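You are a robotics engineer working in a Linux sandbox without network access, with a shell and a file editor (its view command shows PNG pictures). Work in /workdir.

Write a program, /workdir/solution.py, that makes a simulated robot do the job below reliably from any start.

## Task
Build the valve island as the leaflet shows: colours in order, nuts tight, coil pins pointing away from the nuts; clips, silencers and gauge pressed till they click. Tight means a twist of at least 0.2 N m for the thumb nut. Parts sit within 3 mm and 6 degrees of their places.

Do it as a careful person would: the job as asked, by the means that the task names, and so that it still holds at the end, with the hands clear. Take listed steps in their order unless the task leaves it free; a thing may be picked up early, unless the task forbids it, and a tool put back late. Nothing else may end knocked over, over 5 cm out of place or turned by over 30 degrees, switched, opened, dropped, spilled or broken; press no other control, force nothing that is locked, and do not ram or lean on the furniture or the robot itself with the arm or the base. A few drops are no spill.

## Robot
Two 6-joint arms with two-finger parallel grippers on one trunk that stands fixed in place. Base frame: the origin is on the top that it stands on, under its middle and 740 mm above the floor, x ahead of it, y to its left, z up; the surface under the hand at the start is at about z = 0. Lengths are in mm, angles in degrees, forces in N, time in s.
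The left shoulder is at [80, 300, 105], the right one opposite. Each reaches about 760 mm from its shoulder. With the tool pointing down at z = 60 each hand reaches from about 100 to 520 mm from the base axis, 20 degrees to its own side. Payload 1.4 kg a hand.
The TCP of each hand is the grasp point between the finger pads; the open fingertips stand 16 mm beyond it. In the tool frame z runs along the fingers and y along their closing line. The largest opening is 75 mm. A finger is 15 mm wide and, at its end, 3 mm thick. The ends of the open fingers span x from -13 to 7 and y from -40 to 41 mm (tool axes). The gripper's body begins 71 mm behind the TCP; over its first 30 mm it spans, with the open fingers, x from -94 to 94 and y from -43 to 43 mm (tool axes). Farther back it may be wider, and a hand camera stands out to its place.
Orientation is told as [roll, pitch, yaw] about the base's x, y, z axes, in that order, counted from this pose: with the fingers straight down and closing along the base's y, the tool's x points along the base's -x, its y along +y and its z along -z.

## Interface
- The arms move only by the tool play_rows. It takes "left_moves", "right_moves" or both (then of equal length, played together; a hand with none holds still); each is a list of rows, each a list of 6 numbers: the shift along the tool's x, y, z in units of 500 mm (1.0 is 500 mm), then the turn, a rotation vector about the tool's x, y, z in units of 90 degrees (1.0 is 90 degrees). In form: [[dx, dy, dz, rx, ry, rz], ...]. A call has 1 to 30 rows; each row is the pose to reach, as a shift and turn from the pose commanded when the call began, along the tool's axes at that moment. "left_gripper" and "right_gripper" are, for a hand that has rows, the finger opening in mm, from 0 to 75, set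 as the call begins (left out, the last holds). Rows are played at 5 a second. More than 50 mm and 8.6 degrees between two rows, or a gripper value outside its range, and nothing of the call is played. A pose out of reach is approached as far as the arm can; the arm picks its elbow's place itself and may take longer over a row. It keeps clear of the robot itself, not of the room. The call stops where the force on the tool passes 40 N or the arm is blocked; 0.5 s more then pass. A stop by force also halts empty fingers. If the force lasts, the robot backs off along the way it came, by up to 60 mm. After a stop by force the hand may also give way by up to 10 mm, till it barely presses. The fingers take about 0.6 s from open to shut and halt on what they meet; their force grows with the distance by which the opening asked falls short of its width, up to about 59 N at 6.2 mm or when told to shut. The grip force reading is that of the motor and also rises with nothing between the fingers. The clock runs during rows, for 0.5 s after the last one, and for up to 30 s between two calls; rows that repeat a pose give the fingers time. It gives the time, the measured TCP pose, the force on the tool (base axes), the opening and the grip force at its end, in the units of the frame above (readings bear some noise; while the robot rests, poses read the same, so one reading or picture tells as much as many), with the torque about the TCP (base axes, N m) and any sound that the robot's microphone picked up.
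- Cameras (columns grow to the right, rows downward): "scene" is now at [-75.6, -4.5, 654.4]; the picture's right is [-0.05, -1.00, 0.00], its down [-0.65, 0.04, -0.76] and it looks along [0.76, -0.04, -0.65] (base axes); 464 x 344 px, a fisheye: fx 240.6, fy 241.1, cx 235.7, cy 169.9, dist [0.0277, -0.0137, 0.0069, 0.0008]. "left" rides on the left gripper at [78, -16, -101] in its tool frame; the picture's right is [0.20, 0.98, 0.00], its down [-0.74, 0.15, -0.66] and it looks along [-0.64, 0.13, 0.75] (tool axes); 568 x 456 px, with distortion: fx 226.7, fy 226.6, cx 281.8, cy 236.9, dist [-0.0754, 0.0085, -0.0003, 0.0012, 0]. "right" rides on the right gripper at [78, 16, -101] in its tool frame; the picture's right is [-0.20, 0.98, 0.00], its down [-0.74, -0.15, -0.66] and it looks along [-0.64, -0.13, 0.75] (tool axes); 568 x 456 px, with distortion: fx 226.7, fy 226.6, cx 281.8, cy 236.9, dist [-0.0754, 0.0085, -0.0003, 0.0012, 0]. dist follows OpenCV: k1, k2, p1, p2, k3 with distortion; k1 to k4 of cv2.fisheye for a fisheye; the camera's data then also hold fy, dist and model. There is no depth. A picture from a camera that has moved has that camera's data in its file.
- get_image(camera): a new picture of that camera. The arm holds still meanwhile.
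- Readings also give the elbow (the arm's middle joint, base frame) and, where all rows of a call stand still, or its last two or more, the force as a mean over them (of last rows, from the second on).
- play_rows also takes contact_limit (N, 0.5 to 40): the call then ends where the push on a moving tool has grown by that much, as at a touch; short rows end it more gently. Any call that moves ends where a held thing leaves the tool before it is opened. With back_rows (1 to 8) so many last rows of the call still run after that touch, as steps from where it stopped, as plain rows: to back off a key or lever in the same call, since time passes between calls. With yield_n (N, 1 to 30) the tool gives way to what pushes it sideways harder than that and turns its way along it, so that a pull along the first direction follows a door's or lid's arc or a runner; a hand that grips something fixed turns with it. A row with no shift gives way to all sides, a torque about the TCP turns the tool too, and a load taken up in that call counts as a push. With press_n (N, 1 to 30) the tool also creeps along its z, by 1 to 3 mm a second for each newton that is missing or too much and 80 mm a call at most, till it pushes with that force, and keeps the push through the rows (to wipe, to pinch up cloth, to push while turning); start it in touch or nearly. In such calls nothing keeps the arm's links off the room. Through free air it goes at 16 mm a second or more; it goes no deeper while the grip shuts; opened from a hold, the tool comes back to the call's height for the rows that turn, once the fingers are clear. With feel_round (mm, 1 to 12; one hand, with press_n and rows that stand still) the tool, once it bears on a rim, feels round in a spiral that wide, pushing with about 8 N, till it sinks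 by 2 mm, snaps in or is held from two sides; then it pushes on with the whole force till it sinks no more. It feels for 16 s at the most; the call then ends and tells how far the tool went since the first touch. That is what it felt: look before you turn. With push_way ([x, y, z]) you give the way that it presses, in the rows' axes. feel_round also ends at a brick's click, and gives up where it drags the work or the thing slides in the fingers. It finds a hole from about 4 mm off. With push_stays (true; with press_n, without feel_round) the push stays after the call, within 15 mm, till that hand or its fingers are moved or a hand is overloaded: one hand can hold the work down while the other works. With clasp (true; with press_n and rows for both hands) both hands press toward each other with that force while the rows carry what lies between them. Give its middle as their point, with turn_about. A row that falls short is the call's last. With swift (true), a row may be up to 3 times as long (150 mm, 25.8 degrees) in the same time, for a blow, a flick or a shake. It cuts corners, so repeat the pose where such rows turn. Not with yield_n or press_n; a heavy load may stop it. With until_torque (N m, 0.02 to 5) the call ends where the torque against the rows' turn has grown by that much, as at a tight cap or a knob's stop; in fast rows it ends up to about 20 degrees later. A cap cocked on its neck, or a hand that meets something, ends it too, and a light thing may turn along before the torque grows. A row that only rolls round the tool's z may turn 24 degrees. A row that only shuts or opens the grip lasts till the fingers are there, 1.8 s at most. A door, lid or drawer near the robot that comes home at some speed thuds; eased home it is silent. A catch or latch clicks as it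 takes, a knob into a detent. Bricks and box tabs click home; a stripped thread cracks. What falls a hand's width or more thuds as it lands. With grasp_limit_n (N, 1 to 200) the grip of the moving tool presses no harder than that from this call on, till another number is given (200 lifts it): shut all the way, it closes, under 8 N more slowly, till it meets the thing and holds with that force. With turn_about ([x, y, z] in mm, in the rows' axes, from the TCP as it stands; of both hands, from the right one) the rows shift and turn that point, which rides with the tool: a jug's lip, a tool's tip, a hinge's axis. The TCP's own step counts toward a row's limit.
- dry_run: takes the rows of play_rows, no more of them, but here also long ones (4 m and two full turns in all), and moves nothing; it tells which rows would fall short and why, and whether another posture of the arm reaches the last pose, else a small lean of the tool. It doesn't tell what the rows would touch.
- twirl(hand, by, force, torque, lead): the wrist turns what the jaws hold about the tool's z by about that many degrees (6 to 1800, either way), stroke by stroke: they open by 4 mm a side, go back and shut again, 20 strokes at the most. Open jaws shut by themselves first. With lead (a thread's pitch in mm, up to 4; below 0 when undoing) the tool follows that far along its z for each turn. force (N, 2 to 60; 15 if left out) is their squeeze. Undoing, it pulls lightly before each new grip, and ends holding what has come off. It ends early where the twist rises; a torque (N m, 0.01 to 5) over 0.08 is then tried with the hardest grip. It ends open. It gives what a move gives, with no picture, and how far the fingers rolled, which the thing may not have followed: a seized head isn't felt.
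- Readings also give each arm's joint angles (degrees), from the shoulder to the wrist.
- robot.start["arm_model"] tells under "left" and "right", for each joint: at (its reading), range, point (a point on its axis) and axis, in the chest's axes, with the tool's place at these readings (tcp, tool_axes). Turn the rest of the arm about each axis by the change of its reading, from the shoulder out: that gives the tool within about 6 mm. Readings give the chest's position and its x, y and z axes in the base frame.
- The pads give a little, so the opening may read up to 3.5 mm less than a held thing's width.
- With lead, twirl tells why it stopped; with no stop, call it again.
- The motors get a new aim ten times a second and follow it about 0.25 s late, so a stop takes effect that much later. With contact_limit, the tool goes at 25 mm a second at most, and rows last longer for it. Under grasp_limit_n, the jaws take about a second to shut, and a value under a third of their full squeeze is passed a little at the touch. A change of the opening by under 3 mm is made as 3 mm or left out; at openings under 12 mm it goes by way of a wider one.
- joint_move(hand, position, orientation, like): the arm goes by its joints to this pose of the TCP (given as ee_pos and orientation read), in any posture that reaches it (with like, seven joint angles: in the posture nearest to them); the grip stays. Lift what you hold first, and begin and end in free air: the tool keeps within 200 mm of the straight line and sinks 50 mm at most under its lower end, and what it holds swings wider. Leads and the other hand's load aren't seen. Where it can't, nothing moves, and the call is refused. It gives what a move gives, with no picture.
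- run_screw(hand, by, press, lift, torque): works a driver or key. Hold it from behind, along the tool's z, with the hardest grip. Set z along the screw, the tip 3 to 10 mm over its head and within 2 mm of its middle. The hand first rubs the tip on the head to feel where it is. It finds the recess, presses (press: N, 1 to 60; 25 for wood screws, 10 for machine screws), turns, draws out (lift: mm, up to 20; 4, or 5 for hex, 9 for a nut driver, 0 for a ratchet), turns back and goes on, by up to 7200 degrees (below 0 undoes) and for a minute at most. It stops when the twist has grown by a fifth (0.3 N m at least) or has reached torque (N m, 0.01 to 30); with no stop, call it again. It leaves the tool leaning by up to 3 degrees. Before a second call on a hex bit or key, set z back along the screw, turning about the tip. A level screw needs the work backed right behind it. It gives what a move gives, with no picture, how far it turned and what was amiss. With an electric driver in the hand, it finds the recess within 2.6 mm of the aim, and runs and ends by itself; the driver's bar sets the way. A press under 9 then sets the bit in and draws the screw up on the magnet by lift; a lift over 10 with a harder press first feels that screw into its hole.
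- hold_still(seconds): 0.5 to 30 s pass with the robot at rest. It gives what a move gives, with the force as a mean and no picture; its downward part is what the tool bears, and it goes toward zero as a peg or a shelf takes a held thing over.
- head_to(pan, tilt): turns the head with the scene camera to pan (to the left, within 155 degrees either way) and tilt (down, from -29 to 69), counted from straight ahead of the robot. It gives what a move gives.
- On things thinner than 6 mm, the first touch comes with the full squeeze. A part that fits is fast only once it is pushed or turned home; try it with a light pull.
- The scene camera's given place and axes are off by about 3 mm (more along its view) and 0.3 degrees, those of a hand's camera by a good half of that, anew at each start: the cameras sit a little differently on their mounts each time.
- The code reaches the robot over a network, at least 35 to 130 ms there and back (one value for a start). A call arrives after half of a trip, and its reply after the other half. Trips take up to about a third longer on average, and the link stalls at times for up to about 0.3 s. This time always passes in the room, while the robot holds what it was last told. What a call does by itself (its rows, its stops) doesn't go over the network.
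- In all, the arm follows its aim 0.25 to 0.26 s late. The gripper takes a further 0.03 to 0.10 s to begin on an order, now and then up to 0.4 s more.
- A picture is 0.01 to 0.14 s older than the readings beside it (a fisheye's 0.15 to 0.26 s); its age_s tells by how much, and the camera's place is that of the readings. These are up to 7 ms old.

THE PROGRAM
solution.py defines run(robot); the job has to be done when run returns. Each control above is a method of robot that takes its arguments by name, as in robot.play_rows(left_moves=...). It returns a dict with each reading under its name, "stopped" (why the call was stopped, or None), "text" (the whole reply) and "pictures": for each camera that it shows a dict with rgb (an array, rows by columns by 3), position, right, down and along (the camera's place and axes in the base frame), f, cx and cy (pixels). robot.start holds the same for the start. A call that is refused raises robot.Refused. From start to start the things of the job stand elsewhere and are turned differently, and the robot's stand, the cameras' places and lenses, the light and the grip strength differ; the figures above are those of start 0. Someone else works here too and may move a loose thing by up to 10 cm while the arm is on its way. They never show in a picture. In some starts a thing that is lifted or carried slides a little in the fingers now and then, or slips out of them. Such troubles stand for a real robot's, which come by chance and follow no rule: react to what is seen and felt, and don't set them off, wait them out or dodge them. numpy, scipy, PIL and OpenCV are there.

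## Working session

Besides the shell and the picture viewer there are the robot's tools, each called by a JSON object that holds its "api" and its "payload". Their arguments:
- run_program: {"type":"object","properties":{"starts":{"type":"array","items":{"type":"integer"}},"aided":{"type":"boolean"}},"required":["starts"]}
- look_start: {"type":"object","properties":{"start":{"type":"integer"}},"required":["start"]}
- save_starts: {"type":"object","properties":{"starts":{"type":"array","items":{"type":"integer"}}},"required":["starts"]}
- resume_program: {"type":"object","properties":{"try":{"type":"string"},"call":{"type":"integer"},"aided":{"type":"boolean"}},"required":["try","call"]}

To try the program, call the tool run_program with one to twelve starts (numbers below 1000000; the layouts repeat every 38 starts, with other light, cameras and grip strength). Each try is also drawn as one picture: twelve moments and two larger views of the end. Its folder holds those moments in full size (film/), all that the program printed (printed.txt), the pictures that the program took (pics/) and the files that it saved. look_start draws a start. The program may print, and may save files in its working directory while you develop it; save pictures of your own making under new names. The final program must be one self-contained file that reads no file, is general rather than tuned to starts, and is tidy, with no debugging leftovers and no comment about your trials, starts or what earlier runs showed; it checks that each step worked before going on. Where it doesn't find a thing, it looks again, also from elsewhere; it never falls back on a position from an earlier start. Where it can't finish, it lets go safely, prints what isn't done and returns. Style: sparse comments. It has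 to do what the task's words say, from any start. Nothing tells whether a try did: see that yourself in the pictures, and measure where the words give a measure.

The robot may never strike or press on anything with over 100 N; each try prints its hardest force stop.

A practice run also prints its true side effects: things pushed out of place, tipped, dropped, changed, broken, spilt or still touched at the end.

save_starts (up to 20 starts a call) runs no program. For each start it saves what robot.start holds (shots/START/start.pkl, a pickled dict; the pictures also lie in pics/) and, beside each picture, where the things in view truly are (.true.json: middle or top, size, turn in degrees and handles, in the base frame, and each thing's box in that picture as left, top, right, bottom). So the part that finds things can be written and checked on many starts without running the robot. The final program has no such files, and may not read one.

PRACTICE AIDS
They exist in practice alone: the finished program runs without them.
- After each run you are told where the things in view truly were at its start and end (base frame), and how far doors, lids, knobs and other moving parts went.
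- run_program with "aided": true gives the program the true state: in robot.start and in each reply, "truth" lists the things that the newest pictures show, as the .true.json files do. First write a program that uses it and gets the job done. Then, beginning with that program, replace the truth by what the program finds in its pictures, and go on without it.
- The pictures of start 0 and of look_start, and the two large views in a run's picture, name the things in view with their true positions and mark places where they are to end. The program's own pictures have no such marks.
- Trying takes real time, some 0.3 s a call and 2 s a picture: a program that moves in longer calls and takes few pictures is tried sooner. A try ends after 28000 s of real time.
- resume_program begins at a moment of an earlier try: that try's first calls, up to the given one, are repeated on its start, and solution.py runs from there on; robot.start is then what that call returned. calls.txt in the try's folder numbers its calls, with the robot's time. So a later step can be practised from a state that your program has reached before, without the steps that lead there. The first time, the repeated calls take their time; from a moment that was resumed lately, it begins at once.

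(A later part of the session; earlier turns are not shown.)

```bash
cd /workdir && cat src/l_handle.py; cat rec.py
```

```text
# ---------------------------------------------------------------- looking round, picking up, laying down

HEAD_POSES = ((28, 60), (-28, 60))
PATIENCE, NO_WAY = 3600, 70


class Handler(World):
    def travel(self, arm, q, opening=None, settle=False, again=True):
        opening, arm.trim = arm.opening if opening is None else opening, np.zeros(6)
        router = Router(self, arm, opening if arm.part is None else arm.width)
        if arm.adrift:
            for path in router.ways_up(arm.q)[:1]:
                if len(path) > 1:
                    arm.follow(path)
            arm.jump(arm.q)
        paths = router.route(arm.q, q)
        if len(paths) > 1 and len(paths[0]) > 1 and opening != arm.opening:
            arm.follow(paths.pop(0))
        arm.follow(*paths, grip=None if opening == arm.opening else opening, settle=settle)
        if again and norm(gap(arm.tcp, arm.frames(q)[6])[:3]) > (7.5 if settle else 16):
            arm.adrift = True
            self.travel(arm, q, opening, settle, False)

    def make_room(self, arm):
        if np.abs(arm.q - arm.park).max() > 8:
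            self.travel(arm, arm.park)

    def look_at(self, arm, target, like=None, distance=245):
        """A picture of a point by a hand's camera; an empty hand opens for it."""
        if arm.time > PATIENCE:
            raise Unfinished('the job takes too long')
        self.make_room(arm.other)
        opening = 75.0 if arm.part is None else None
        for q in itertools.islice(Router(self, arm, opening or arm.width).lookouts(target, like, distance), 4):
            try:
                Router(self, arm, opening or arm.width).route(arm.q, q)
            except Trouble:
                continue
            self.travel(arm, q, opening)
            return arm.picture()
        raise Trouble(f'the {arm.name} hand gets no view')

    def prepare(self):
        """Finds the fixed things, parks the arms, and lets each hand learn its errors on the manifold."""
        for pose in ((), (0, 48), (25, 48), (-25, 48)):
            view = self.scene(*pose)
            fit = find_manifold(view)
            if fit.score > 0.6:
                break
        else:
            raise Unfinished('the manifold was not found')
        self.origin = shift(*fit.pose[:2, 3]) @ rz(bearing(fit.pose[:3, 0]))
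        views = [view] + [self.scene(*pose) for pose in HEAD_POSES]
        self.furnish(views)
        for view in views:
            self.sight_island(view)
            self.take_stock(view)
        for arm in self.arms:
            arm.park = self.parking(arm, 45)
        for arm in self.arms * 2:
            with contextlib.suppress(Trouble):
                self.make_room(arm)
        views += [self.scene(*pose) for pose in HEAD_POSES]
        self.furnish(views)
        for view in views[-2:]:
            self.take_stock(view)
        for arm in self.arms:
            self.calibrate(arm)

    def furnish(self, views):
        self.mat = find_mat(views)
        self.mat[0, 0] = max(self.mat[0, 0], -40)
        leaflet = max((find_leaflet(view, self.manifold) for view in views[::2]), key=lambda fit: fit.score)
        rail = max((find_rail(view) for view in views), key=lambda fit: fit.score)
        self.furniture = [(LEAFLET, leaflet.pose)] + [(RAIL, rail.pose)] * (rail.score > 0.6)

    def parking(self, arm, outward):
        room = Room(self.solids())
        poses = [TUCKED + (arm.side * heading, 0, 0, 0, 0, 0) for heading in range(outward, -16, -15)]
        return next((q for q in poses if hand_clearance(arm, q, room, 75, enough=50) >= 45), poses[-1])

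    def calibrate(self, arm):
        seen = 0
        for along, yaw, lean in ((40, 0, -20), (-60, 55, -35), (-20, -55, -5), (80, -20, -45), (0, 25, -10), (0, 0, -30)):
            target = apply(self.manifold, (0, 30 * arm.side + along, DECK))
            try:
                view = self.look_at(arm, target, rz(bearing(target - arm.foot) / 2 + yaw) @ ry(lean) @ DOWN, 270)
            except Trouble:
                continue
            self.sight_fingers(view)
            if self.sight_island(view):
                self.take_stock(view)
                seen += 1
            if seen == 4:
                return
        if seen < 2:
            raise Unfinished(f'the {arm.name} hand does not see the manifold')

    def search(self, kind, around=None):
        """Looks with the head, then with the hands wherever least has been seen, till a part of this kind shows."""
        self.unseen = np.maximum(self.unseen, 0.3)
        for outward in (45, 0):
            for arm in self.arms:
                self.travel(arm, self.parking(arm, outward))
            for pose in HEAD_POSES:
                self.take_stock(self.scene(*pose))
            if any(part.kind is kind and part.quality > 0.4 for part in self.loose):
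                return
        hidden = Room([solid for body in self.bodies() for solid in hull(*body)]).distances(SPOTS).min(0) < 15
        (near, far), (right, left) = self.mat
        open_spots = ((SPOTS[:, :2] > (near + 20, right + 50)) & (SPOTS[:, :2] < (far - 50, left))).all(1) & ~hidden
        open_spots &= np.min([norm(SPOTS[:, :2] - arm.foot[:2], axis=1) for arm in self.arms], 0) < 680
        first = [apply(self.manifold, (0, y, DECK)) for y in (0, -110, 110) if kind is self.dropped]
        for _ in range(30):
            target = first.pop(0) if first else self.least_seen(open_spots, around)
            with contextlib.suppress(Trouble):
                arm = min(self.arms, key=lambda a: norm(target - a.foot))
                self.take_stock(self.look_at(arm, target, distance=280), target, any_way=True)
            if any(part.kind is kind and part.quality > 0.35 for part in self.loose):
                return
        raise Unfinished(f'no {kind.name} was found')

    def least_seen(self, open_spots, around):
        """The middle of the patch where a part may best have been missed."""
        weights, patches = self.unseen * open_spots, norm(SPOTS[:, None] - SPOTS[None, ::2], axis=2) < 110
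        if around is not None:
            weights *= 1 + 10 * (norm(SPOTS - around, axis=1) < 160)
        patch = patches[:, (weights @ patches).argmax()]
        self.unseen[patch] *= 0.4
        return np.average(SPOTS, 0, weights * patch + 1e-9)

    def choose(self, seat, parts, ways):
        """The part that is easiest to take for a seat, and the plan for it."""
        options = []
        for way in ways:
            for part in parts:
                plan = Plan(self, part, seat, way)
                doubt = 20 * max(0.5 - part.quality, 0) + 4 * part.failures - 3 * (part.seen_by is not None)
                options.append((min(plan.cost, NO_WAY) + doubt, part, plan))
            if any(cost < (HAND_OVER + 3 if way == DIRECT else np.inf) and plan.pick for cost, _, plan in options):
                break
        return min(options, key=lambda option: option[0])[1:]

    def fetch(self, seat):
        """Gets a part into a hand, held so that it can go to its seat."""
        last_seen = None
        for _ in range(18):
            parts = [part for part in self.loose if part.kind is seat.kind]
            if not parts:
                self.search(seat.kind, last_seen)
                continue
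            parts = [part for part in parts if part.on_top and part.failures < 3] or parts
            part, plan = self.choose(seat, parts, (DIRECT, DETOUR, ROUGH))
            last_seen = part.centre
            if self.take(part, plan):
                if plan.next_rest is None:
                    return plan.place
                self.lay_down(plan.place, plan.next_rest)
        raise Trouble(f'no {seat.kind.name} could be picked up')

    def take(self, part, plan):
        """One step toward holding a part: a close look, clearing round it, or the pick. Tells if it is held."""
        arm = plan.pick.arm if plan.pick else min(self.arms, key=lambda a: norm(part.centre - a.foot))
        if part.seen_by is not arm:
            self.inspect(arm, part, plan.pick and plan.pick.tool)
        elif plan.pick:
            return self.pick(part, plan.pick, plan.way == ROUGH)
        else:
            part.failures, part.seen_by = part.failures + 1, None
            near = [p for p in self.loose if p is not part and norm(p.centre - part.centre) < 170]
            other = next((p for p in near if Plan(self, part, plan.seat, ROUGH, [p]).pick), None)
            if other and part.failures < 3:
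                self.set_aside(other)
            elif part.quality > 0.5:
                self.shove(arm, part)
        return False

    def shove(self, arm, part):
        """Pushes a part that can't be gripped where it lies a little way with the shut fingers."""
        self.make_room(arm.other)
        for T, stroke in itertools.islice(shoves(self, arm, part), 1):
            self.travel(arm, arm.solve(shift(0, 0, LIFT) @ T), 0.0, settle=True)
            T = shift((self.refit(arm.picture(), part).pose - part.pose)[:3, 3] * (1, 1, 0)) @ T
            arm.follow(arm.line(T), speed=0.25, settle=True)
            arm.follow(arm.line(shift(stroke) @ T), speed=0.1)
            part.pose = shift(0.85 * stroke) @ part.pose
            self.rise(arm, LIFT)

    def set_aside(self, part):
        """Moves a part to where it is easily reached."""
        seat, spot = next(seat for seat in SEATS[::-1] if seat.kind is part.kind), part.centre
        for _ in range(6):
            parts = [p for p in self.loose if p.kind is part.kind and norm(p.centre - spot) < 30]
            if not parts:
                return
            part, plan = self.choose(seat, parts, (ASIDE, ROUGH))
            if plan.pick is None:
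                return
            if self.take(part, plan):
                return self.lay_down(plan.place, plan.next_rest)

    def clear_ahead(self, seat):
        """Brings out the parts that the island would shut in once this seat is filled."""
        later = SEATS[SEATS.index(seat) + 1:]
        for part in list(self.loose):
            last = next((s for s in later[::-1] if s.kind is part.kind), None)
            if last and part in self.loose and part.quality > 0.4 and norm(part.centre - self.manifold[:3, 3]) < 330:
                gone = [p for p in self.loose if KINDS.index(p.kind) < KINDS.index(part.kind)]
                if Plan(self, part, last, DETOUR, gone, last.island).pick is None:
                    if Plan(self, part, last, DETOUR, gone).pick or not Plan(self, part, last, ROUGH, gone, last.island).pick:
                        self.set_aside(part)

    def inspect(self, arm, part, like):
        """Looks at a part and what lies round it from close by."""
        centre = part.centre
        part.trust = 0.0
        view = self.look_at(arm, centre, like)
        found = self.take_stock(view, centre, 140)
        there = [p for p in found if p.kind is part.kind and norm(p.centre - centre) < 30]
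        if not any(p.quality > 0.83 for p in there):
            for doubtful in there:
                doubtful.trust = 0.0
            found += self.take_stock(view, centre, 25 if there else 140, any_way=True)
        for old in self.loose:
            old.seen_by = arm if old in found and norm(old.centre - centre) < 60 else None
            old.failures = max(old.failures, part.failures * (norm(old.centre - centre) < 24))
        if part in self.loose:
            self.loose.remove(part)

    def grasp(self, part, stance, rough=False):
        """Shuts the fingers on a part after a last look at it. Tells if they hold it."""
        arm = stance.arm
        self.travel(arm, arm.solve(shift(0, 0, LIFT) @ stance.tool), stance.opening, settle=True)
        fit = self.refit(arm.picture(), part)
        part.seen_by = None
        if fit.score < max(0.66 - 0.1 * part.failures, 0.4) or norm(fit.pose[:3, 3] - part.pose[:3, 3]) > 10:
            part.failures += 0.5
            return False
        T = fit.pose @ inv(part.pose) @ stance.tool
        part.pose, part.failures = fit.pose, part.failures + 1
        above = arm.line(shift(0, 0, LIFT - 8) @ T)
        arm.follow(above, arm.line(shift(0, 0, 1) @ T, above[-1]), speed=0.35, settle=True)
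        arm.settle(T, 1.8, 3)
        off = gap(arm.tcp, T)
        if norm(off[:3]) < 7:
            arm.grip(0, 200 if stance.proper else 22)
        loose = rough or not stance.proper
        if not max(stance.width - 4.5 - 12 * loose, 4) < arm.width < min(stance.width + 2.5 + 20 * loose, stance.opening - 2):
            self.let_go(arm, stance.opening)
            return False
        arm.part, arm.in_hand = part, nudge(np.eye(4), off * (1, 0, 1, 0, 1, 0)) @ inv(stance.grip)
        arm.held_width = arm.width
        return True

    def pick(self, part, stance, rough):
        stance.arm.misses.append(stance.tool)
        if not self.grasp(part, stance, rough):
            return False
        stance.arm.misses.pop()
        self.loose.remove(part)
        self.rise(stance.arm, LIFT)
        return True

    def rise(self, arm, height):
        """Goes straight up, or at the end of the reach up and a little inward."""
        arm.trim, inward = np.zeros(6), unit((arm.foot - arm.tcp[:3, 3]) * (1, 1, 0))
        for pull in (0, 0.3, 1):
            path = arm.line(shift(height * (EZ + pull * inward)) @ arm.tcp)
            leeway = arm.leeway(path, arm.width)
            path = path[np.minimum.accumulate(leeway) > min(leeway[0] - 1, -2)]
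            if len(path) > 0.5 * len(leeway) + 0.5:
                return arm.follow(path, speed=0.4)

    def let_go(self, arm, opening, lift=LIFT):
        arm.part = None
        arm.grip(opening)
        self.rise(arm, lift)

    def lay_down(self, stance, rest):
        arm, part = stance.arm, stance.arm.part
        self.travel(arm, arm.solve(shift(0, 0, LIFT) @ stance.tool), settle=True)
        self.sight_held(arm.picture())
        T = stance.part_pose @ inv(arm.in_hand)
        if not arm.holds:
            raise Trouble(f'the {part.kind.name} slipped out')
        if not (arm.leeway(arm.solve(T)) > 0 and (LOW_POINTS @ T[2] > LOW_MARGINS - 2.5).all()):
            T = stance.tool
            T[2, 3] -= min(apply(T @ arm.in_hand, part.kind.shape.rims[:, 0])[:, 2].min(), (LOW_POINTS @ T[2]).min())
        arm.follow(arm.line(shift(0, 0, 4) @ T), speed=0.35, settle=True)
        q = arm.solve(T)
        arm.play(arm.shaken(q + arm.give(q, -2 * EZ), (1.0, 0.75)))
        self.loose.append(Part(part.kind, rest, stance.part_pose))
        self.let_go(arm, stance.opening)

    def put_away(self, arm):
        """Lays down a part however it lies in the fingers."""
        part, room, options = arm.part, self.room_for(arm, FINISHED), []
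        part.pose, opening = arm.tcp @ arm.in_hand, min(arm.width + 22, 75)
        axes = slice(2, 3) if part.kind.turned else slice(0, 3)
        spots = free_spots(self, room, part)
        for lean, yaw, spot in itertools.product(range(-50, 41, 5), range(-120, 121, 40), spots):
            T = shift(spot) @ rz(bearing(spot - arm.foot) + yaw) @ ry(lean) @ DOWN
            pose = T @ arm.in_hand
            tilts = [norm(pose[2, axes] - rest[2, axes]) + 0.03 * k for k, rest in enumerate(part.kind.rests)]
            if part.kind.turned and abs(pose[2, 2]) > 0.7:
                tilts = np.add(tilts, norm(pose[2, :2]))
            up = -apply(pose, part.kind.shape.rims[::3, 0])[:, 2].min()
            extra = max((LOW_MARGINS - LOW_POINTS @ T[2]).max() - up, 0)
            cost = 30 * min(tilts) + extra + abs(lean + 10) / 20 + abs(yaw) / 80 + norm(spot - arm.foot) / 150
            options.append((cost, int(np.argmin(tilts)), shift(0, 0, up + extra) @ T))
        for _, rest, T in sorted(options, key=lambda option: option[0]):
            qs = arm.solve(np.array([T, shift(0, 0, LIFT) @ T]))
            if arm.leeway(qs).min() > 3 and all(hand_clearance(arm, q, room, opening) > 5 for q in qs):
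                return self.lay_down(Stance(arm, T @ arm.in_hand, inv(arm.in_hand), arm.width, opening), rest)
        raise Trouble(f'no place is free for the {part.kind.name}')
import pickle as _pk, traceback as _tb, time as _time
NOTES, TRACE = [], []
class _Rec:
    def __init__(s, robot):
        s._r, s.log, s.Refused = robot, [], robot.Refused
        s.start = robot.start; s.log.append(('start', {}, s._pack(robot.start))); s.time = 0
    def _pack(s, o):
        o = dict(o)
        if o.get('pictures'): o['pictures'] = {k: {**p, 'rgb': cv2.imencode('.png', np.asarray(p['rgb']))[1]} for k, p in o['pictures'].items()}
        return o
    def __getattr__(s, name):
        f = getattr(s._r, name)
        def call(**k):
            try: o = f(**k)
            except s.Refused as e:
                s.log.append((name, k, {'refused': str(e)})); T('REFUSED', name, str(e)[:150]); raise
            s.log.append((name, k, s._pack(o))); s.time = o.get('time', s.time)
            for l in o.get('text', '').splitlines():
                if l.startswith(('heard', 'stopped')) or 'out of reach' in l: T('  >', l.replace('out of reach, approached as far as the arm can', '')[:80])
            return o
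        return call
def note(*a): NOTES.append((len(_REC.log),) + a)
def T(*a):
    f = lambda x: ('%.2f' % x if abs(x) < 1.5 else '%.1f' % x) if isinstance(x, (float, np.floating)) else '[' + ' '.join('%.1f' % v for v in x.ravel()) + ']' if isinstance(x, np.ndarray) else str(x)
    TRACE.append('%d #%d ' % (_REC.time, len(_REC.log) - 1) + ' '.join(map(f, a)))
def _wrap(cls, name, after=None, before=None):
    f = getattr(cls, name)
    def g(s, *a, **k):
        if before: before(s, *a, **k)
        try: r = f(s, *a, **k)
        except Exception as e:
            if not getattr(e, 'told', 0):
                if not isinstance(e, (Trouble, Unfinished)): T('ODD', _tb.format_exc())
                e.told = 1; T('TROUBLE', str(e)[:60], '<'.join(x.name for x in _tb.extract_tb(e.__traceback__)[::-1] if x.name != 'g')[:70])
            raise
        if after: after(s, r, *a, **k)
        return r
    setattr(cls, name, g)
def _snap(W):
    arm = lambda a: dict(aim=a.aim, adrift=a.adrift, park=a.park, opening=a.opening, mount=a.mount)
    return dict(x=W.errors.x.copy(), P=W.errors.P.copy(), origin=W.origin, mat=W.mat, unseen=W.unseen.copy(), furniture=[p for _, p in W.furniture], arms=[arm(a) for a in W.arms],
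                loose=[(KINDS.index(p.kind), p.rest, p.pose, p.quality, p.trust, p.failures) for p in W.loose])
def _restore(W, d, k):
    W.errors.x, W.errors.P, W.origin, W.mat, W.unseen = d['x'].copy(), d['P'].copy(), d['origin'], d['mat'], d['unseen'].copy()
    W.furniture = list(zip((LEAFLET, RAIL), d['furniture'])); W.island = SEATS[k].island; W.loose = []
    for a, e in zip(W.arms, d['arms']): a.__dict__.update(e)
    for kind, rest, pose, q, t, f in d['loose']:
        p = Part(KINDS[kind], rest, pose, q); p.trust, p.failures = t, f; W.loose.append(p)
_lean = lambda T_: int(round(np.degrees(np.arcsin(T_[2, 0]))))
def _pic(s, v): s.last = v; note('pic', s.name, v.pose, s.tcp, s.width)
_wrap(Arm, 'picture', _pic)
_wrap(Builder, 'prepare', lambda s, r: T('prepared', s.manifold[:2, 3], len(s.loose), 'weak', [p.kind.name for p in s.loose if p.quality < .4]))
_wrap(Builder, 'mount', lambda s, r, seat: T('DONE', seat.name, 'cpu %d' % _time.process_time()), lambda s, seat: (note('seat', SEATS.index(seat), _snap(s)), T('==', SEATS.index(seat), seat.name)))
_wrap(Builder, 'inspect', lambda s, r, arm, part, like: T(' inspect', arm.name, part.kind.name, part.centre[:2], [('%s r%d %.2f' % (p.kind.name, p.rest, p.quality)) for p in s.loose if p.seen_by]))
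def _refit(s, r, v, part, *a): s.lastfit = r.score, gap(part.pose, r.pose)[:3]
_wrap(Builder, 'refit', _refit)
_wrap(Builder, 'grasp', lambda s, r, part, st, rough=False: T(' grasp', 'ok' if r else 'FAIL', st.arm.name, 'lean', _lean(st.tool), 'w', st.arm.width, st.width, st.opening, 'ROUGH' * rough, 'fit', *s.lastfit, 'off', gap(inv(st.grip), st.arm.in_hand)[:3] if r else ''))
_wrap(Builder, 'lay_down', lambda s, r, st, rest: T(' laid', st.part_pose[:2, 3], rest))
for _n in ('search', 'set_aside', 'put_away', 'recover', 'take_again', 'look_on', 'relocate', 'shove'):
    _wrap(Builder, _n, None, lambda s, *a, _n=_n, **k: T(' +' + _n, getattr(getattr(a[0], 'kind', a[0]), 'name', '') if a else ''))
_wrap(Builder, 'fetch'); _wrap(Builder, 'fit'); _wrap(Builder, 'clear_ahead')
_wrap(Builder, 'find_on', lambda s, r, seat, v: (note('on', SEATS.index(seat), v.pose, s.manifold), T(' on', v.score, None if r is None else gap(s.manifold @ seat.pose, r))))
def _m0(s): s.h0, s.o0 = s.arm.in_hand, s.offset
def _m1(s, r):
    v = s.arm.last; note('measure', SEATS.index(s.seat), s.arm.name, v.pose, s.world.manifold, s.arm.tcp, s.arm.in_hand, s.arm.width)
    T('  m', v.score, v.held.score, s.offset, 'was', s.o0, 'slid', gap(inv(s.h0), inv(s.arm.in_hand))[[0, 2, 4]])
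_wrap(Fitting, 'measure', _m1, _m0)
_wrap(Fitting, 'enter', None, lambda s: T(' enter', s.arm.name, 'lean', _lean(s.goal(0)), s.opening))
_wrap(Fitting, 'feel', lambda s, r, m, f: T('  felt', s.offset), lambda s, m, f: T('  feel', f, s.offset))
_wrap(Fitting, 'lower', lambda s, r: T('  lowered', s.offset))
_wrap(Fitting, 'press', lambda s, r: T('  pressed', s.arm.snapped, s.offset, [round(o[s.arm.name + '_force'][2]) for _, _, o in _REC.log[s.n0:]]), lambda s: setattr(s, 'n0', len(_REC.log)))
_wrap(Fitting, 'sweep', lambda s, r: T('  sweep', np.array(r), s.yaw))
def _roll(s, r, to, h, *a, **k):
    if not hasattr(s, 'rolls'): s.rolls = []
    off = (inv(s.on_nut(to, h) @ DOWN) @ s.arm.tcp)[:3, 3]; s.rolls.append('%.0f/%.0f' % (norm(off[:2]), off[2]) + (':%.0f' % (100 * s.arm.twist) if a else ''))
_wrap(Fitting, 'turn', _roll); _wrap(Fitting, 'go_back', _roll); _wrap(Fitting, 'screw')
_wrap(Arm, 'jump', lambda s, r, q: T(' jump', s.name))
def _tight(s, r, idle):
    T('  rolls', ' '.join(s.rolls)); s.rolls = []
    T('  tight', r, idle, [round(100 * o[s.arm.name + '_wrist_torque'][2]) for _, _, o in _REC.log[s.n0 + 1:]], 'by', s.y0 - s.yaw)
_wrap(Fitting, 'tighten', _tight, lambda s, idle: s.__dict__.update(n0=len(_REC.log), y0=s.yaw))
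_wrap(Finder, 'fallen', lambda s, r, kind, near, others: (note('fallen', KINDS.index(kind), near, s.view.pose, s.screens[0][1]), T('  fallen', kind.name, *((None,) if r is None else ('r%d' % r.rest, r.quality, r.centre, 'up', r.pose[2, :3])))))
_run = run
def run(robot):
    global _REC
    _REC = _Rec(robot); t = _time.time()
    try: _run(_REC)
    except Exception: T('CRASH', _tb.format_exc()); print(_tb.format_exc()[-200:])
    finally:
        _pk.dump((_REC.log, NOTES), open('log.pkl', 'wb')); open('trace.txt', 'w').write('\n'.join(TRACE) + '\n')
        print('done', sum(' DONE' in l for l in TRACE), 'troubles', sum('TROUBLE' in l for l in TRACE), 'calls', len(_REC.log), 'real %.0f cpu %.0f' % (_time.time() - t, _time.process_time()))
```

```bash
cd /workdir && cat src/h_arm.py src/d_view.py
```

```text
# ---------------------------------------------------------------- what the readings miss

OFFSET, SAG, SLACK, MOUNT, BASE = np.split(np.arange(24), [6, 9, 15, 21])
SCENE, PLACE = 48 + np.arange(6), 54 + np.arange(3)
SLACK_SPREAD = np.array([0.18, 0.11, 0.11, 0.15, 0.18, 0.18])


class Errors:
    """A Kalman filter: each arm's joint offsets, sag, slack, camera mount and base, the scene camera, the manifold."""

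    def __init__(self):
        arm = np.r_[0.6, 0.7, 0.7, 2.5, 2, 2, 0.04, 0.08, 0.2, SLACK_SPREAD, 1.3, 1.3, 3, 0.2, 0.2, 0.2, 12, 7, 3]
        self.x = np.zeros(57)
        self.P = np.diag(np.r_[arm, arm, 2.5, 2.5, 5, 0.3, 0.3, 0.3, 15, 15, 1.5] ** 2)

    def loosen(self, which, kept):
        """Slack changes as the joints move."""
        self.x[which] *= kept
        self.P[which] *= kept
        self.P[:, which] *= kept
        self.P[which, which] += (1 - kept ** 2) * SLACK_SPREAD ** 2

    def expect(self, seen, which, spread):
        """How a pose seen(x) in a camera changes with the state, and its covariance."""
        H, base = np.zeros((6, len(self.x))), seen(self.x)
        for k in which:
            H[:, k] = gap(base, seen(self.x + 0.01 * (np.arange(len(self.x)) == k))) * 100
        return H, H @ self.P @ H.T + np.diag(np.square(spread))

    def learn(self, H, before, step, after):
        gain = self.P @ H.T @ np.linalg.inv(before)
        self.x = self.x + gain @ step
        self.P = self.P - gain @ (before - after) @ gain.T


def weight_torques(q):
    """What the arm's weight puts on shoulder, elbow and wrist, in N m."""
    frames = chain(np.zeros(3), q)
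    out = np.array([f[:3, 3] @ frames[0][:3, 0] for f in frames]) / 100
    centres = np.array([(out[1] + out[2]) / 2, (out[2] + out[3]) / 2, 0.8 * out[4] + 0.2 * out[6]])
    masses = np.array([1.5, 1.0, 1.4])
    return np.array([masses[k:] @ (centres[k:] - out[k + 1]) for k in range(3)])


# ---------------------------------------------------------------- the arms

FRICTION = np.array([0.5, 1.27, 1.25, 1.42, 1.2, 1.0])
DROOP = np.array([0.0, 0.21, 0.1, 0.12, 0.0, 0.0])
STIFFNESS = np.radians([80, 80, 80, 10, 10, 10])
QUIET_SHAKE = np.array([1, 1, -1, 1, -1, -1])
ROW_UNITS = np.array([500, 500, 500, 90, 90, 90])
FOLDED = 112


class Trouble(Exception):
    """A step didn't work and is to be tried afresh."""


class Unfinished(Exception):
    """The job can't go on."""


class Arm:
    """Poses and joint angles here are the estimated true ones, except for `reading`, `aim` and commands."""

    def __init__(self, robot, name, errors):
        self.robot, self.name, self.errors = robot, name, errors
        self.side, self.first = (1, 0) if name == 'left' else (-1, 24)
        self.foot = np.array([60.0, 300.0 * self.side, 105.0])
        self.reading, self.other, self.trim, self.snapped = None, None, np.zeros(6), False
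        self.read(robot.start)
        self.lose_aim()
        self.opening = self.width
        self.mount = inv(chain(self.foot, self.reading)[6]) @ View(robot.start['pictures'][name]).pose
        self.part, self.in_hand, self.held_width, self.park = None, None, None, None
        self.misses, self.idle_twists = [], [0.15]

    def read(self, reply):
        self.note(pose_from(reply[self.name + '_ee_pos'], reply[self.name + '_orientation']))
        self.time, self.width = reply['time'], float(reply[self.name + '_width'])
        self.twist, self.joints = reply[self.name + '_wrist_torque'][2], list(reply[self.name + '_joint angles'])
        self.snapped |= any(line.startswith('heard') and ('snap' in line or 'click' in line)
                            for line in reply['text'].splitlines())

    def lose_aim(self):
        """At the start and after any stop, the commanded pose is only known to be near the measured one."""
        self.aim, self.adrift = chain(self.foot, self.reading)[6], True

    def note(self, T):
        q = solve_joints(self.foot, T)
        if self.reading is not None:
            self.errors.loosen(self.first + SLACK, np.exp(-np.abs(q - self.reading).max() / 8))
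        self.reading = q

    def fault(self, q, x=None):
        x = (self.errors.x if x is None else x)[self.first:]
        return x[OFFSET] + x[SLACK] + np.r_[0, (x[SAG] + (0.06, 0.13, 0.15)) * weight_torques(q), 0, 0]

    @property
    def q(self):
        return self.reading + self.fault(self.reading)

    @property
    def tcp(self):
        return self.tool(self.errors.x)

    def tool(self, x):
        return chain(self.foot + x[self.first + BASE], self.reading + self.fault(self.reading, x))[6]

    def camera(self, x):
        return nudge(self.tool(x) @ self.mount, x[self.first + MOUNT])

    def frames(self, q):
        return chain(self.foot + self.errors.x[self.first + BASE], q)

    def solve(self, T):
        return solve_joints(self.foot + self.errors.x[self.first + BASE], T)

    def leeway(self, q, opening=75):
        """Degrees left to the nearest joint limit, or till the folded arm would meet itself."""
        both = np.stack([q, q - self.errors.x[self.first + OFFSET]])
        left = np.nan_to_num(np.minimum(both - LOWEST, HIGHEST - both).min(-1), nan=-99.0)
        folded = (both[..., 2] > FOLDED) & (left > -5)
        if folded.any():
            left[folded] = np.minimum(left[folded], own_clearance(self.side, both[folded], opening) / 2 - 2)
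        return left.min(0)

    def load(self):
        return [] if self.part is None else [(self.part.kind.shape, self.tcp @ self.in_hand)]

    def picture(self):
        view = View(self.robot.get_image(camera=self.name)['pictures'][self.name])
        self.note(view.pose @ inv(self.mount))
        view.blind[322:] = 1
        view.camera, view.states, view.arm = self.camera, self.first + np.arange(24), self
        view.pose = self.camera(self.errors.x)
        return view

    def command(self, q):
        return q - self.fault(q - self.fault(q)) - DROOP + self.trim

    def jump(self, q):
        """Goes by the joints, which also tells where the command stands."""
        self.trim = np.zeros(6)
        T = chain(self.foot, np.clip(self.command(q), LOWEST + 1, HIGHEST - 1))[6]
        try:
            reply = self.robot.joint_move(hand=self.name, position=T[:3, 3].tolist(), orientation=orientation_of(T),
                                          like=self.joints)
        except self.robot.Refused:
            return
        self.aim, self.adrift = T, False
        self.heed(reply)

    def heed(self, reply):
        self.read(reply)
        if reply['stopped']:
            self.lose_aim()
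            self.other.lose_aim()
            raise Trouble(reply['stopped'])
        if 'out of reach' in reply['text']:
            self.lose_aim()
            raise Trouble(f'the {self.name} arm fell short')

    def play(self, commands, grip=None, **options):
        """Plays joint commands, five a second."""
        if not np.isfinite(commands).all():
            raise Trouble('a pose is out of reach')
        poses, commands = [self.aim], np.clip(commands, LOWEST + 0.4, HIGHEST - 0.4)
        for _ in range(10 * (commands[:, 2].max() > FOLDED)):
            commands[:, 2] -= 0.4 * (own_clearance(self.side, commands, self.width if grip is None else max(grip, 20)) < 5)
        for q in commands:
            step = gap(poses[-1], chain(self.foot, q)[6])
            count = int(max(norm(step[:3]) / 49, norm(step[3:]) / 8.4) / (3 if options.get('swift') else 1)) + 1
            poses += [nudge(poses[-1], step * k / count) for k in range(1, count + 1)]
        if grip is not None:
            self.opening = options[self.name + '_gripper'] = float(np.clip(grip, 0, 75))
        for k in range(0, len(poses) - 1, 30):
            rows = [(gap(poses[k], T) / ROW_UNITS).tolist() for T in poses[k + 1:k + 31]]
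            self.heed(self.robot.play_rows(**{self.name + '_moves': rows}, **options))
        self.aim = poses[-1]

    def line(self, T, q=None):
        """Joint angles along a straight line to T."""
        A = self.tcp if q is None else self.frames(q)[6]
        step = gap(A, T)
        count = int(max(norm(step[:3]) / 10, norm(step[3:]) / 4)) + 1
        return self.solve(np.array([nudge(A, step * k / count) for k in range(count + 1)]))

    def paced(self, path, speed):
        """A path as rows that start and stop gently."""
        leeway = self.leeway(path, 0)
        if not np.isfinite(path).all() or leeway.min() < min(leeway[0] - 1.5, -3):
            raise Trouble('a pose is out of reach')
        poses = [self.frames(q)[6] for q in path]
        steps = np.array([gap(a, b) for a, b in zip(poses, poses[1:])])
        way = np.r_[0, np.cumsum(np.maximum(norm(steps[:, :3], axis=1) / 44, norm(steps[:, 3:], axis=1) / 7.5) + 1e-6)]
        count = int(way[-1] / speed + 2.3)
        pace = np.minimum(np.minimum(np.arange(count) + 0.6, count - 0.65 - np.arange(count)) / 1.4, 1)
        at = np.cumsum(pace) / pace.sum() * way[-1]
        return list(np.array([np.interp(at, way, column) for column in path.T]).T)

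    def led(self, rows):
        """Commands that run ahead of each joint by its friction."""
        out, lead, last = [], np.zeros(6), self.q
        for q in rows:
            lead = np.clip(lead + (q - last) * 8, -1, 1)
            out.append(self.command(q) + lead * FRICTION)
            last = q
        return out

    def shaken(self, q, sizes=(1.5, 1.25, 1.0, 0.75)):
        """A dying shake of the joints, which frees them and hardly moves the TCP."""
        centre = self.command(q)
        return [centre + (-1) ** k * size * FRICTION * QUIET_SHAKE for k, size in enumerate(sizes) for _ in 'ab'] + [centre]

    def follow(self, *paths, speed=1.0, grip=None, settle=False):
        rows = [q for path in paths if len(path) > 1 for q in self.paced(path, speed)]
        self.play(self.led(rows) + (self.shaken(rows[-1]) if settle else []), grip)
        if settle:
            self.learn_trim(rows[-1])

    def learn_trim(self, q):
        self.trim = np.clip(self.trim + 0.6 * np.clip(q - self.q, -0.8, 0.8), -1.5, 1.5)

    def settle(self, T, sideways, upward, tries=2):
        q = self.solve(T)
        for _ in range(tries):
            off = (self.tcp - T)[:3, 3]
            if norm(off[:2]) < sideways and abs(off[2]) < upward:
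                break
            self.play(self.shaken(q))
            self.learn_trim(q)

    def give(self, q, force, point=(0, 0, 0), torque=(0, 0, 0)):
        """How far to command beyond q for a push (base axes) at a point of the tool."""
        frames = self.frames(q)
        torque = np.array(torque) + np.cross(frames[6][:3, :3] @ point, force) / 1000
        return jacobian(frames).T @ np.r_[np.degrees(force) / 1000, torque] / STIFFNESS

    def grip(self, width, force=200):
        self.play([self.command(self.q)] * (3 if force > 60 else 6), width, grasp_limit_n=force)

    @property
    def holds(self):
        return self.part is not None and self.width > max(self.held_width - 14, 4)
# ---------------------------------------------------------------- pictures

GAMMA = 2.0


class View:
    """A picture, its lens and the camera's pose."""

    def __init__(self, picture):
        self.rgb = np.asarray(picture['rgb'], np.float32)
        self.light = (self.rgb / 255) ** GAMMA
        self.size = np.array(self.rgb.shape[1::-1])
        self.focus = np.array([picture['f'], picture.get('fy', picture['f'])], float)
        self.centre = np.array([picture['cx'], picture['cy']], float)
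        self.dist = np.r_[np.asarray(picture.get('dist', []), float), np.zeros(5)]
        self.fisheye = picture.get('model') == 'fisheye'
        u, _, vt = np.linalg.svd(np.array([picture['right'], picture['down'], picture['along']], float).T)
        self.pose = shift(picture['position'])
        self.pose[:3, :3] = u @ vt
        self.blind = np.zeros(self.rgb.shape[:2], np.uint8)

    def lens(self, local):
        d = self.dist
        if self.fisheye:
            r = norm(local[..., :2], axis=-1) + 1e-9
            t = np.arctan2(r, local[..., 2])
            flat = local[..., :2] * (t * np.polyval([d[3], d[2], d[1], d[0], 1], t * t) / r)[..., None]
        else:
            x, y = np.moveaxis(local[..., :2] / np.maximum(local[..., 2:], 1.0), -1, 0)
            r2 = x * x + y * y
            k = np.polyval([d[4], d[1], d[0], 1], r2)
            flat = np.stack([x * k + 2 * d[2] * x * y + d[3] * (r2 + 2 * x * x),
                             y * k + d[2] * (r2 + 2 * y * y) + 2 * d[3] * x * y], -1)
        return np.clip(flat * self.focus + self.centre, -9e3, 9e3)

    def pixels(self, points):
        return self.lens(apply(inv(self.pose), points))

    def rays(self, pixels):
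        K = np.array([[self.focus[0], 0, self.centre[0]], [0, self.focus[1], self.centre[1]], [0, 0, 1]])
        pixels = np.asarray(pixels, float).reshape(-1, 1, 2)
        if self.fisheye:
            flat = cv2.fisheye.undistortPoints(pixels, K, self.dist[:4])
        else:
            flat = cv2.undistortPointsIter(pixels, K, self.dist[:5], None, None, (3, 20, 1e-4))
        return unit(np.c_[flat[:, 0], np.ones(len(flat))]) @ self.pose[:3, :3].T

    def at_height(self, pixels, z):
        rays, eye = self.rays(pixels), self.pose[:3, 3]
        return eye + rays * ((z - eye[2]) / np.minimum(rays[:, 2], -0.05))[:, None]

    def inside(self, pixels, border=3):
        ok = ((pixels >= border) & (pixels <= self.size - 1 - border)).all(-1)
        return ok & (nearest(self.blind, pixels) == 0)


def nearest(image, pixels):
    p = np.rint(pixels).astype(int)
    return image[np.clip(p[..., 1], 0, image.shape[0] - 1), np.clip(p[..., 0], 0, image.shape[1] - 1)]


def sample(image, pixels):
    grid = pixels.reshape(-1, pixels.shape[-2], 2).astype(np.float32)
    out = cv2.remap(image, grid, None, cv2.INTER_LINEAR, borderMode=cv2.BORDER_REPLICATE)
    return out.reshape(pixels.shape[:-1] + image.shape[2:])


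def tone(rgb):
    """Colour as brightness (played down) and two ratios, which shade leaves alone."""
    v = np.log(rgb + 18.0)
    return np.stack([0.55 * v.mean(-1), v[..., 0] - v[..., 1], v[..., 2] - v[..., 1]], -1)


class Edges:
    """The edges of a shape that a view shows, with the change of colour expected across them."""

    def __init__(self, view, shape, pose, others=(), silhouette=False):
        eye = view.pose[:3, 3]
        points, tangents, shown = shape.outline(apply(inv(pose), eye))
        world = apply(pose, points)
        pixels = view.pixels(world)
        ids = np.flatnonzero(shown & view.inside(pixels))
        world, pixels, tangents = world[ids], pixels[ids], tangents[ids] @ pose[:3, :3].T
        along = view.pixels(world + 0.1 * tangents) - pixels
        reach = norm(world - eye, axis=1)
        rays = (world - eye) / reach[:, None]
        aside = unit(np.cross(rays, tangents))
        normals = unit(along[:, ::-1] * [-1, 1])
        aside *= np.sign(((view.pixels(world + 0.1 * aside) - pixels) * normals).sum(1))[:, None]
        step = 1.3 / view.focus[0] * aside
        depth, paint, body = cast([(shape, pose), *others], eye, unit(np.concatenate([rays, rays - step, rays + step])))
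        depth, paint, body = depth.reshape(3, -1), paint.reshape(3, -1), body.reshape(3, -1)
        hidden = (depth[0] < reach - 1.0) | ((body[1:] > 0) & (depth[1:] < reach - 4)).any(0)
        keep = ~hidden & (body[1:] == 0).any(0) & (norm(np.cross(rays, tangents), axis=1) > 0.25)
        if silhouette:
            keep &= (body[1:] != 0).any(0)
        self.ids, self.points, self.pixels, self.normals = ids[keep], points[ids[keep]], pixels[keep], normals[keep]
        self.paint, self.body = paint[1:, keep], body[1:, keep]
        change = tone(PAINT[self.paint[1]]) - tone(PAINT[self.paint[0]])
        change[(self.paint == HOLE).any(0), 1:] = 0
        self.sure = (self.paint != MIRROR).all(0) & (norm(change, axis=1) > 0.15)
        self.change = unit(change)
        self.weight = np.where(self.sure, 1.0, 0.4) * np.clip(norm(along[keep], axis=1) * 10 * shape.spacing / 3, 0.1, 1)

    def profile(self, view, pixels, reach):
        """Edge strength, and plain contrast, at half-pixel steps along each normal."""
        steps = np.arange(-reach - 1, reach + 1.1, 0.5)
        line = pixels[:, None] + steps[None, :, None] * self.normals[:, None]
        side = self.normals[:, None, ::-1] * [-1, 1]
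        colours = sum(sample(view.light, line + k * side) for k in (-0.8, 0, 0.8)) / 3
        tones = tone(255 * colours ** (1 / GAMMA))
        change = tones[:, 4:] - tones[:, :-4]
        size = norm(change, axis=2)
        agree = np.einsum('nsk,nk->ns', change, self.change) / (size + 1e-9)
        size *= np.where(self.sure[:, None], np.clip(0.35 + agree, 0.0, 1), 1)
        return steps[2:-2], size, norm(colours[:, 3:-1] - colours[:, 1:-3], axis=2)

    def match(self, view, pixels, reach):
        """Offset of the best picture edge from each point, and how much it is to be trusted."""
        steps, size, contrast = self.profile(view, pixels, reach)
        inner = contrast[:, 1:-1]
        peak = (inner >= contrast[:, :-2]) & (inner > contrast[:, 2:])
        strength = size[:, 1:-1] / (size[:, 1:-1] + 0.12) * (size[:, 1:-1] > 0.035)
        k = (peak * strength * np.exp(-0.5 * (steps[1:-1] / (0.8 * reach)) ** 2)).argmax(1)
        rows = np.arange(len(k))
        a, b, c = contrast[rows, k], contrast[rows, k + 1], contrast[rows, k + 2]
        offset = steps[k + 1] + 0.25 * (a - c) / np.minimum(a - 2 * b + c, -1e-9) * peak[rows, k]
        return offset, peak[rows, k] * strength[rows, k]


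class Fit:
    """A shape's pose refined on a view's edges. spread: 6 deviations of the guess, along its own axes."""

    def __init__(self, view, shape, guess, spread, others=(), reaches=(6, 4, 3, 2, 2), start=None, silhouette=False):
        self.pose, self.score, self.count = (guess if start is None else start), 0.0, 0
        spread = np.asarray(spread, float)
        prior = np.diag(1 / spread ** 2) if spread.ndim == 1 else np.linalg.inv(spread)
        self.info = prior
        for reach in reaches:
            edges = Edges(view, shape, self.pose, others, silhouette)
            self.count = len(edges.ids)
            if self.count < 8:
                self.score = 0.0
                return
            offset, trust = edges.match(view, edges.pixels, reach)
            J = np.stack([((view.pixels(apply(nudge(self.pose, 0.01 * e), edges.points)) - edges.pixels)
                           * edges.normals).sum(1) * 100 for e in np.eye(6)], 1)
            step, drift = np.zeros(6), gap(guess, self.pose)
            for width in np.linspace(reach, max(reach / 3, 0.8), 5):
                w = edges.weight * trust / (1 + ((offset - J @ step) / width) ** 2) ** 2 / (0.35 * reach) ** 2
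                self.info = J.T @ (w[:, None] * J) + prior
                step = np.linalg.solve(self.info, J.T @ (w * offset) - prior @ drift)
            self.pose = nudge(self.pose, step)
            good = np.minimum(trust * 2, 1) * np.exp(-0.5 * ((offset - J @ step) / 0.8) ** 2)
            self.score = float(good @ edges.weight / edges.weight.sum())
            self.edges, self.good = edges, good
```

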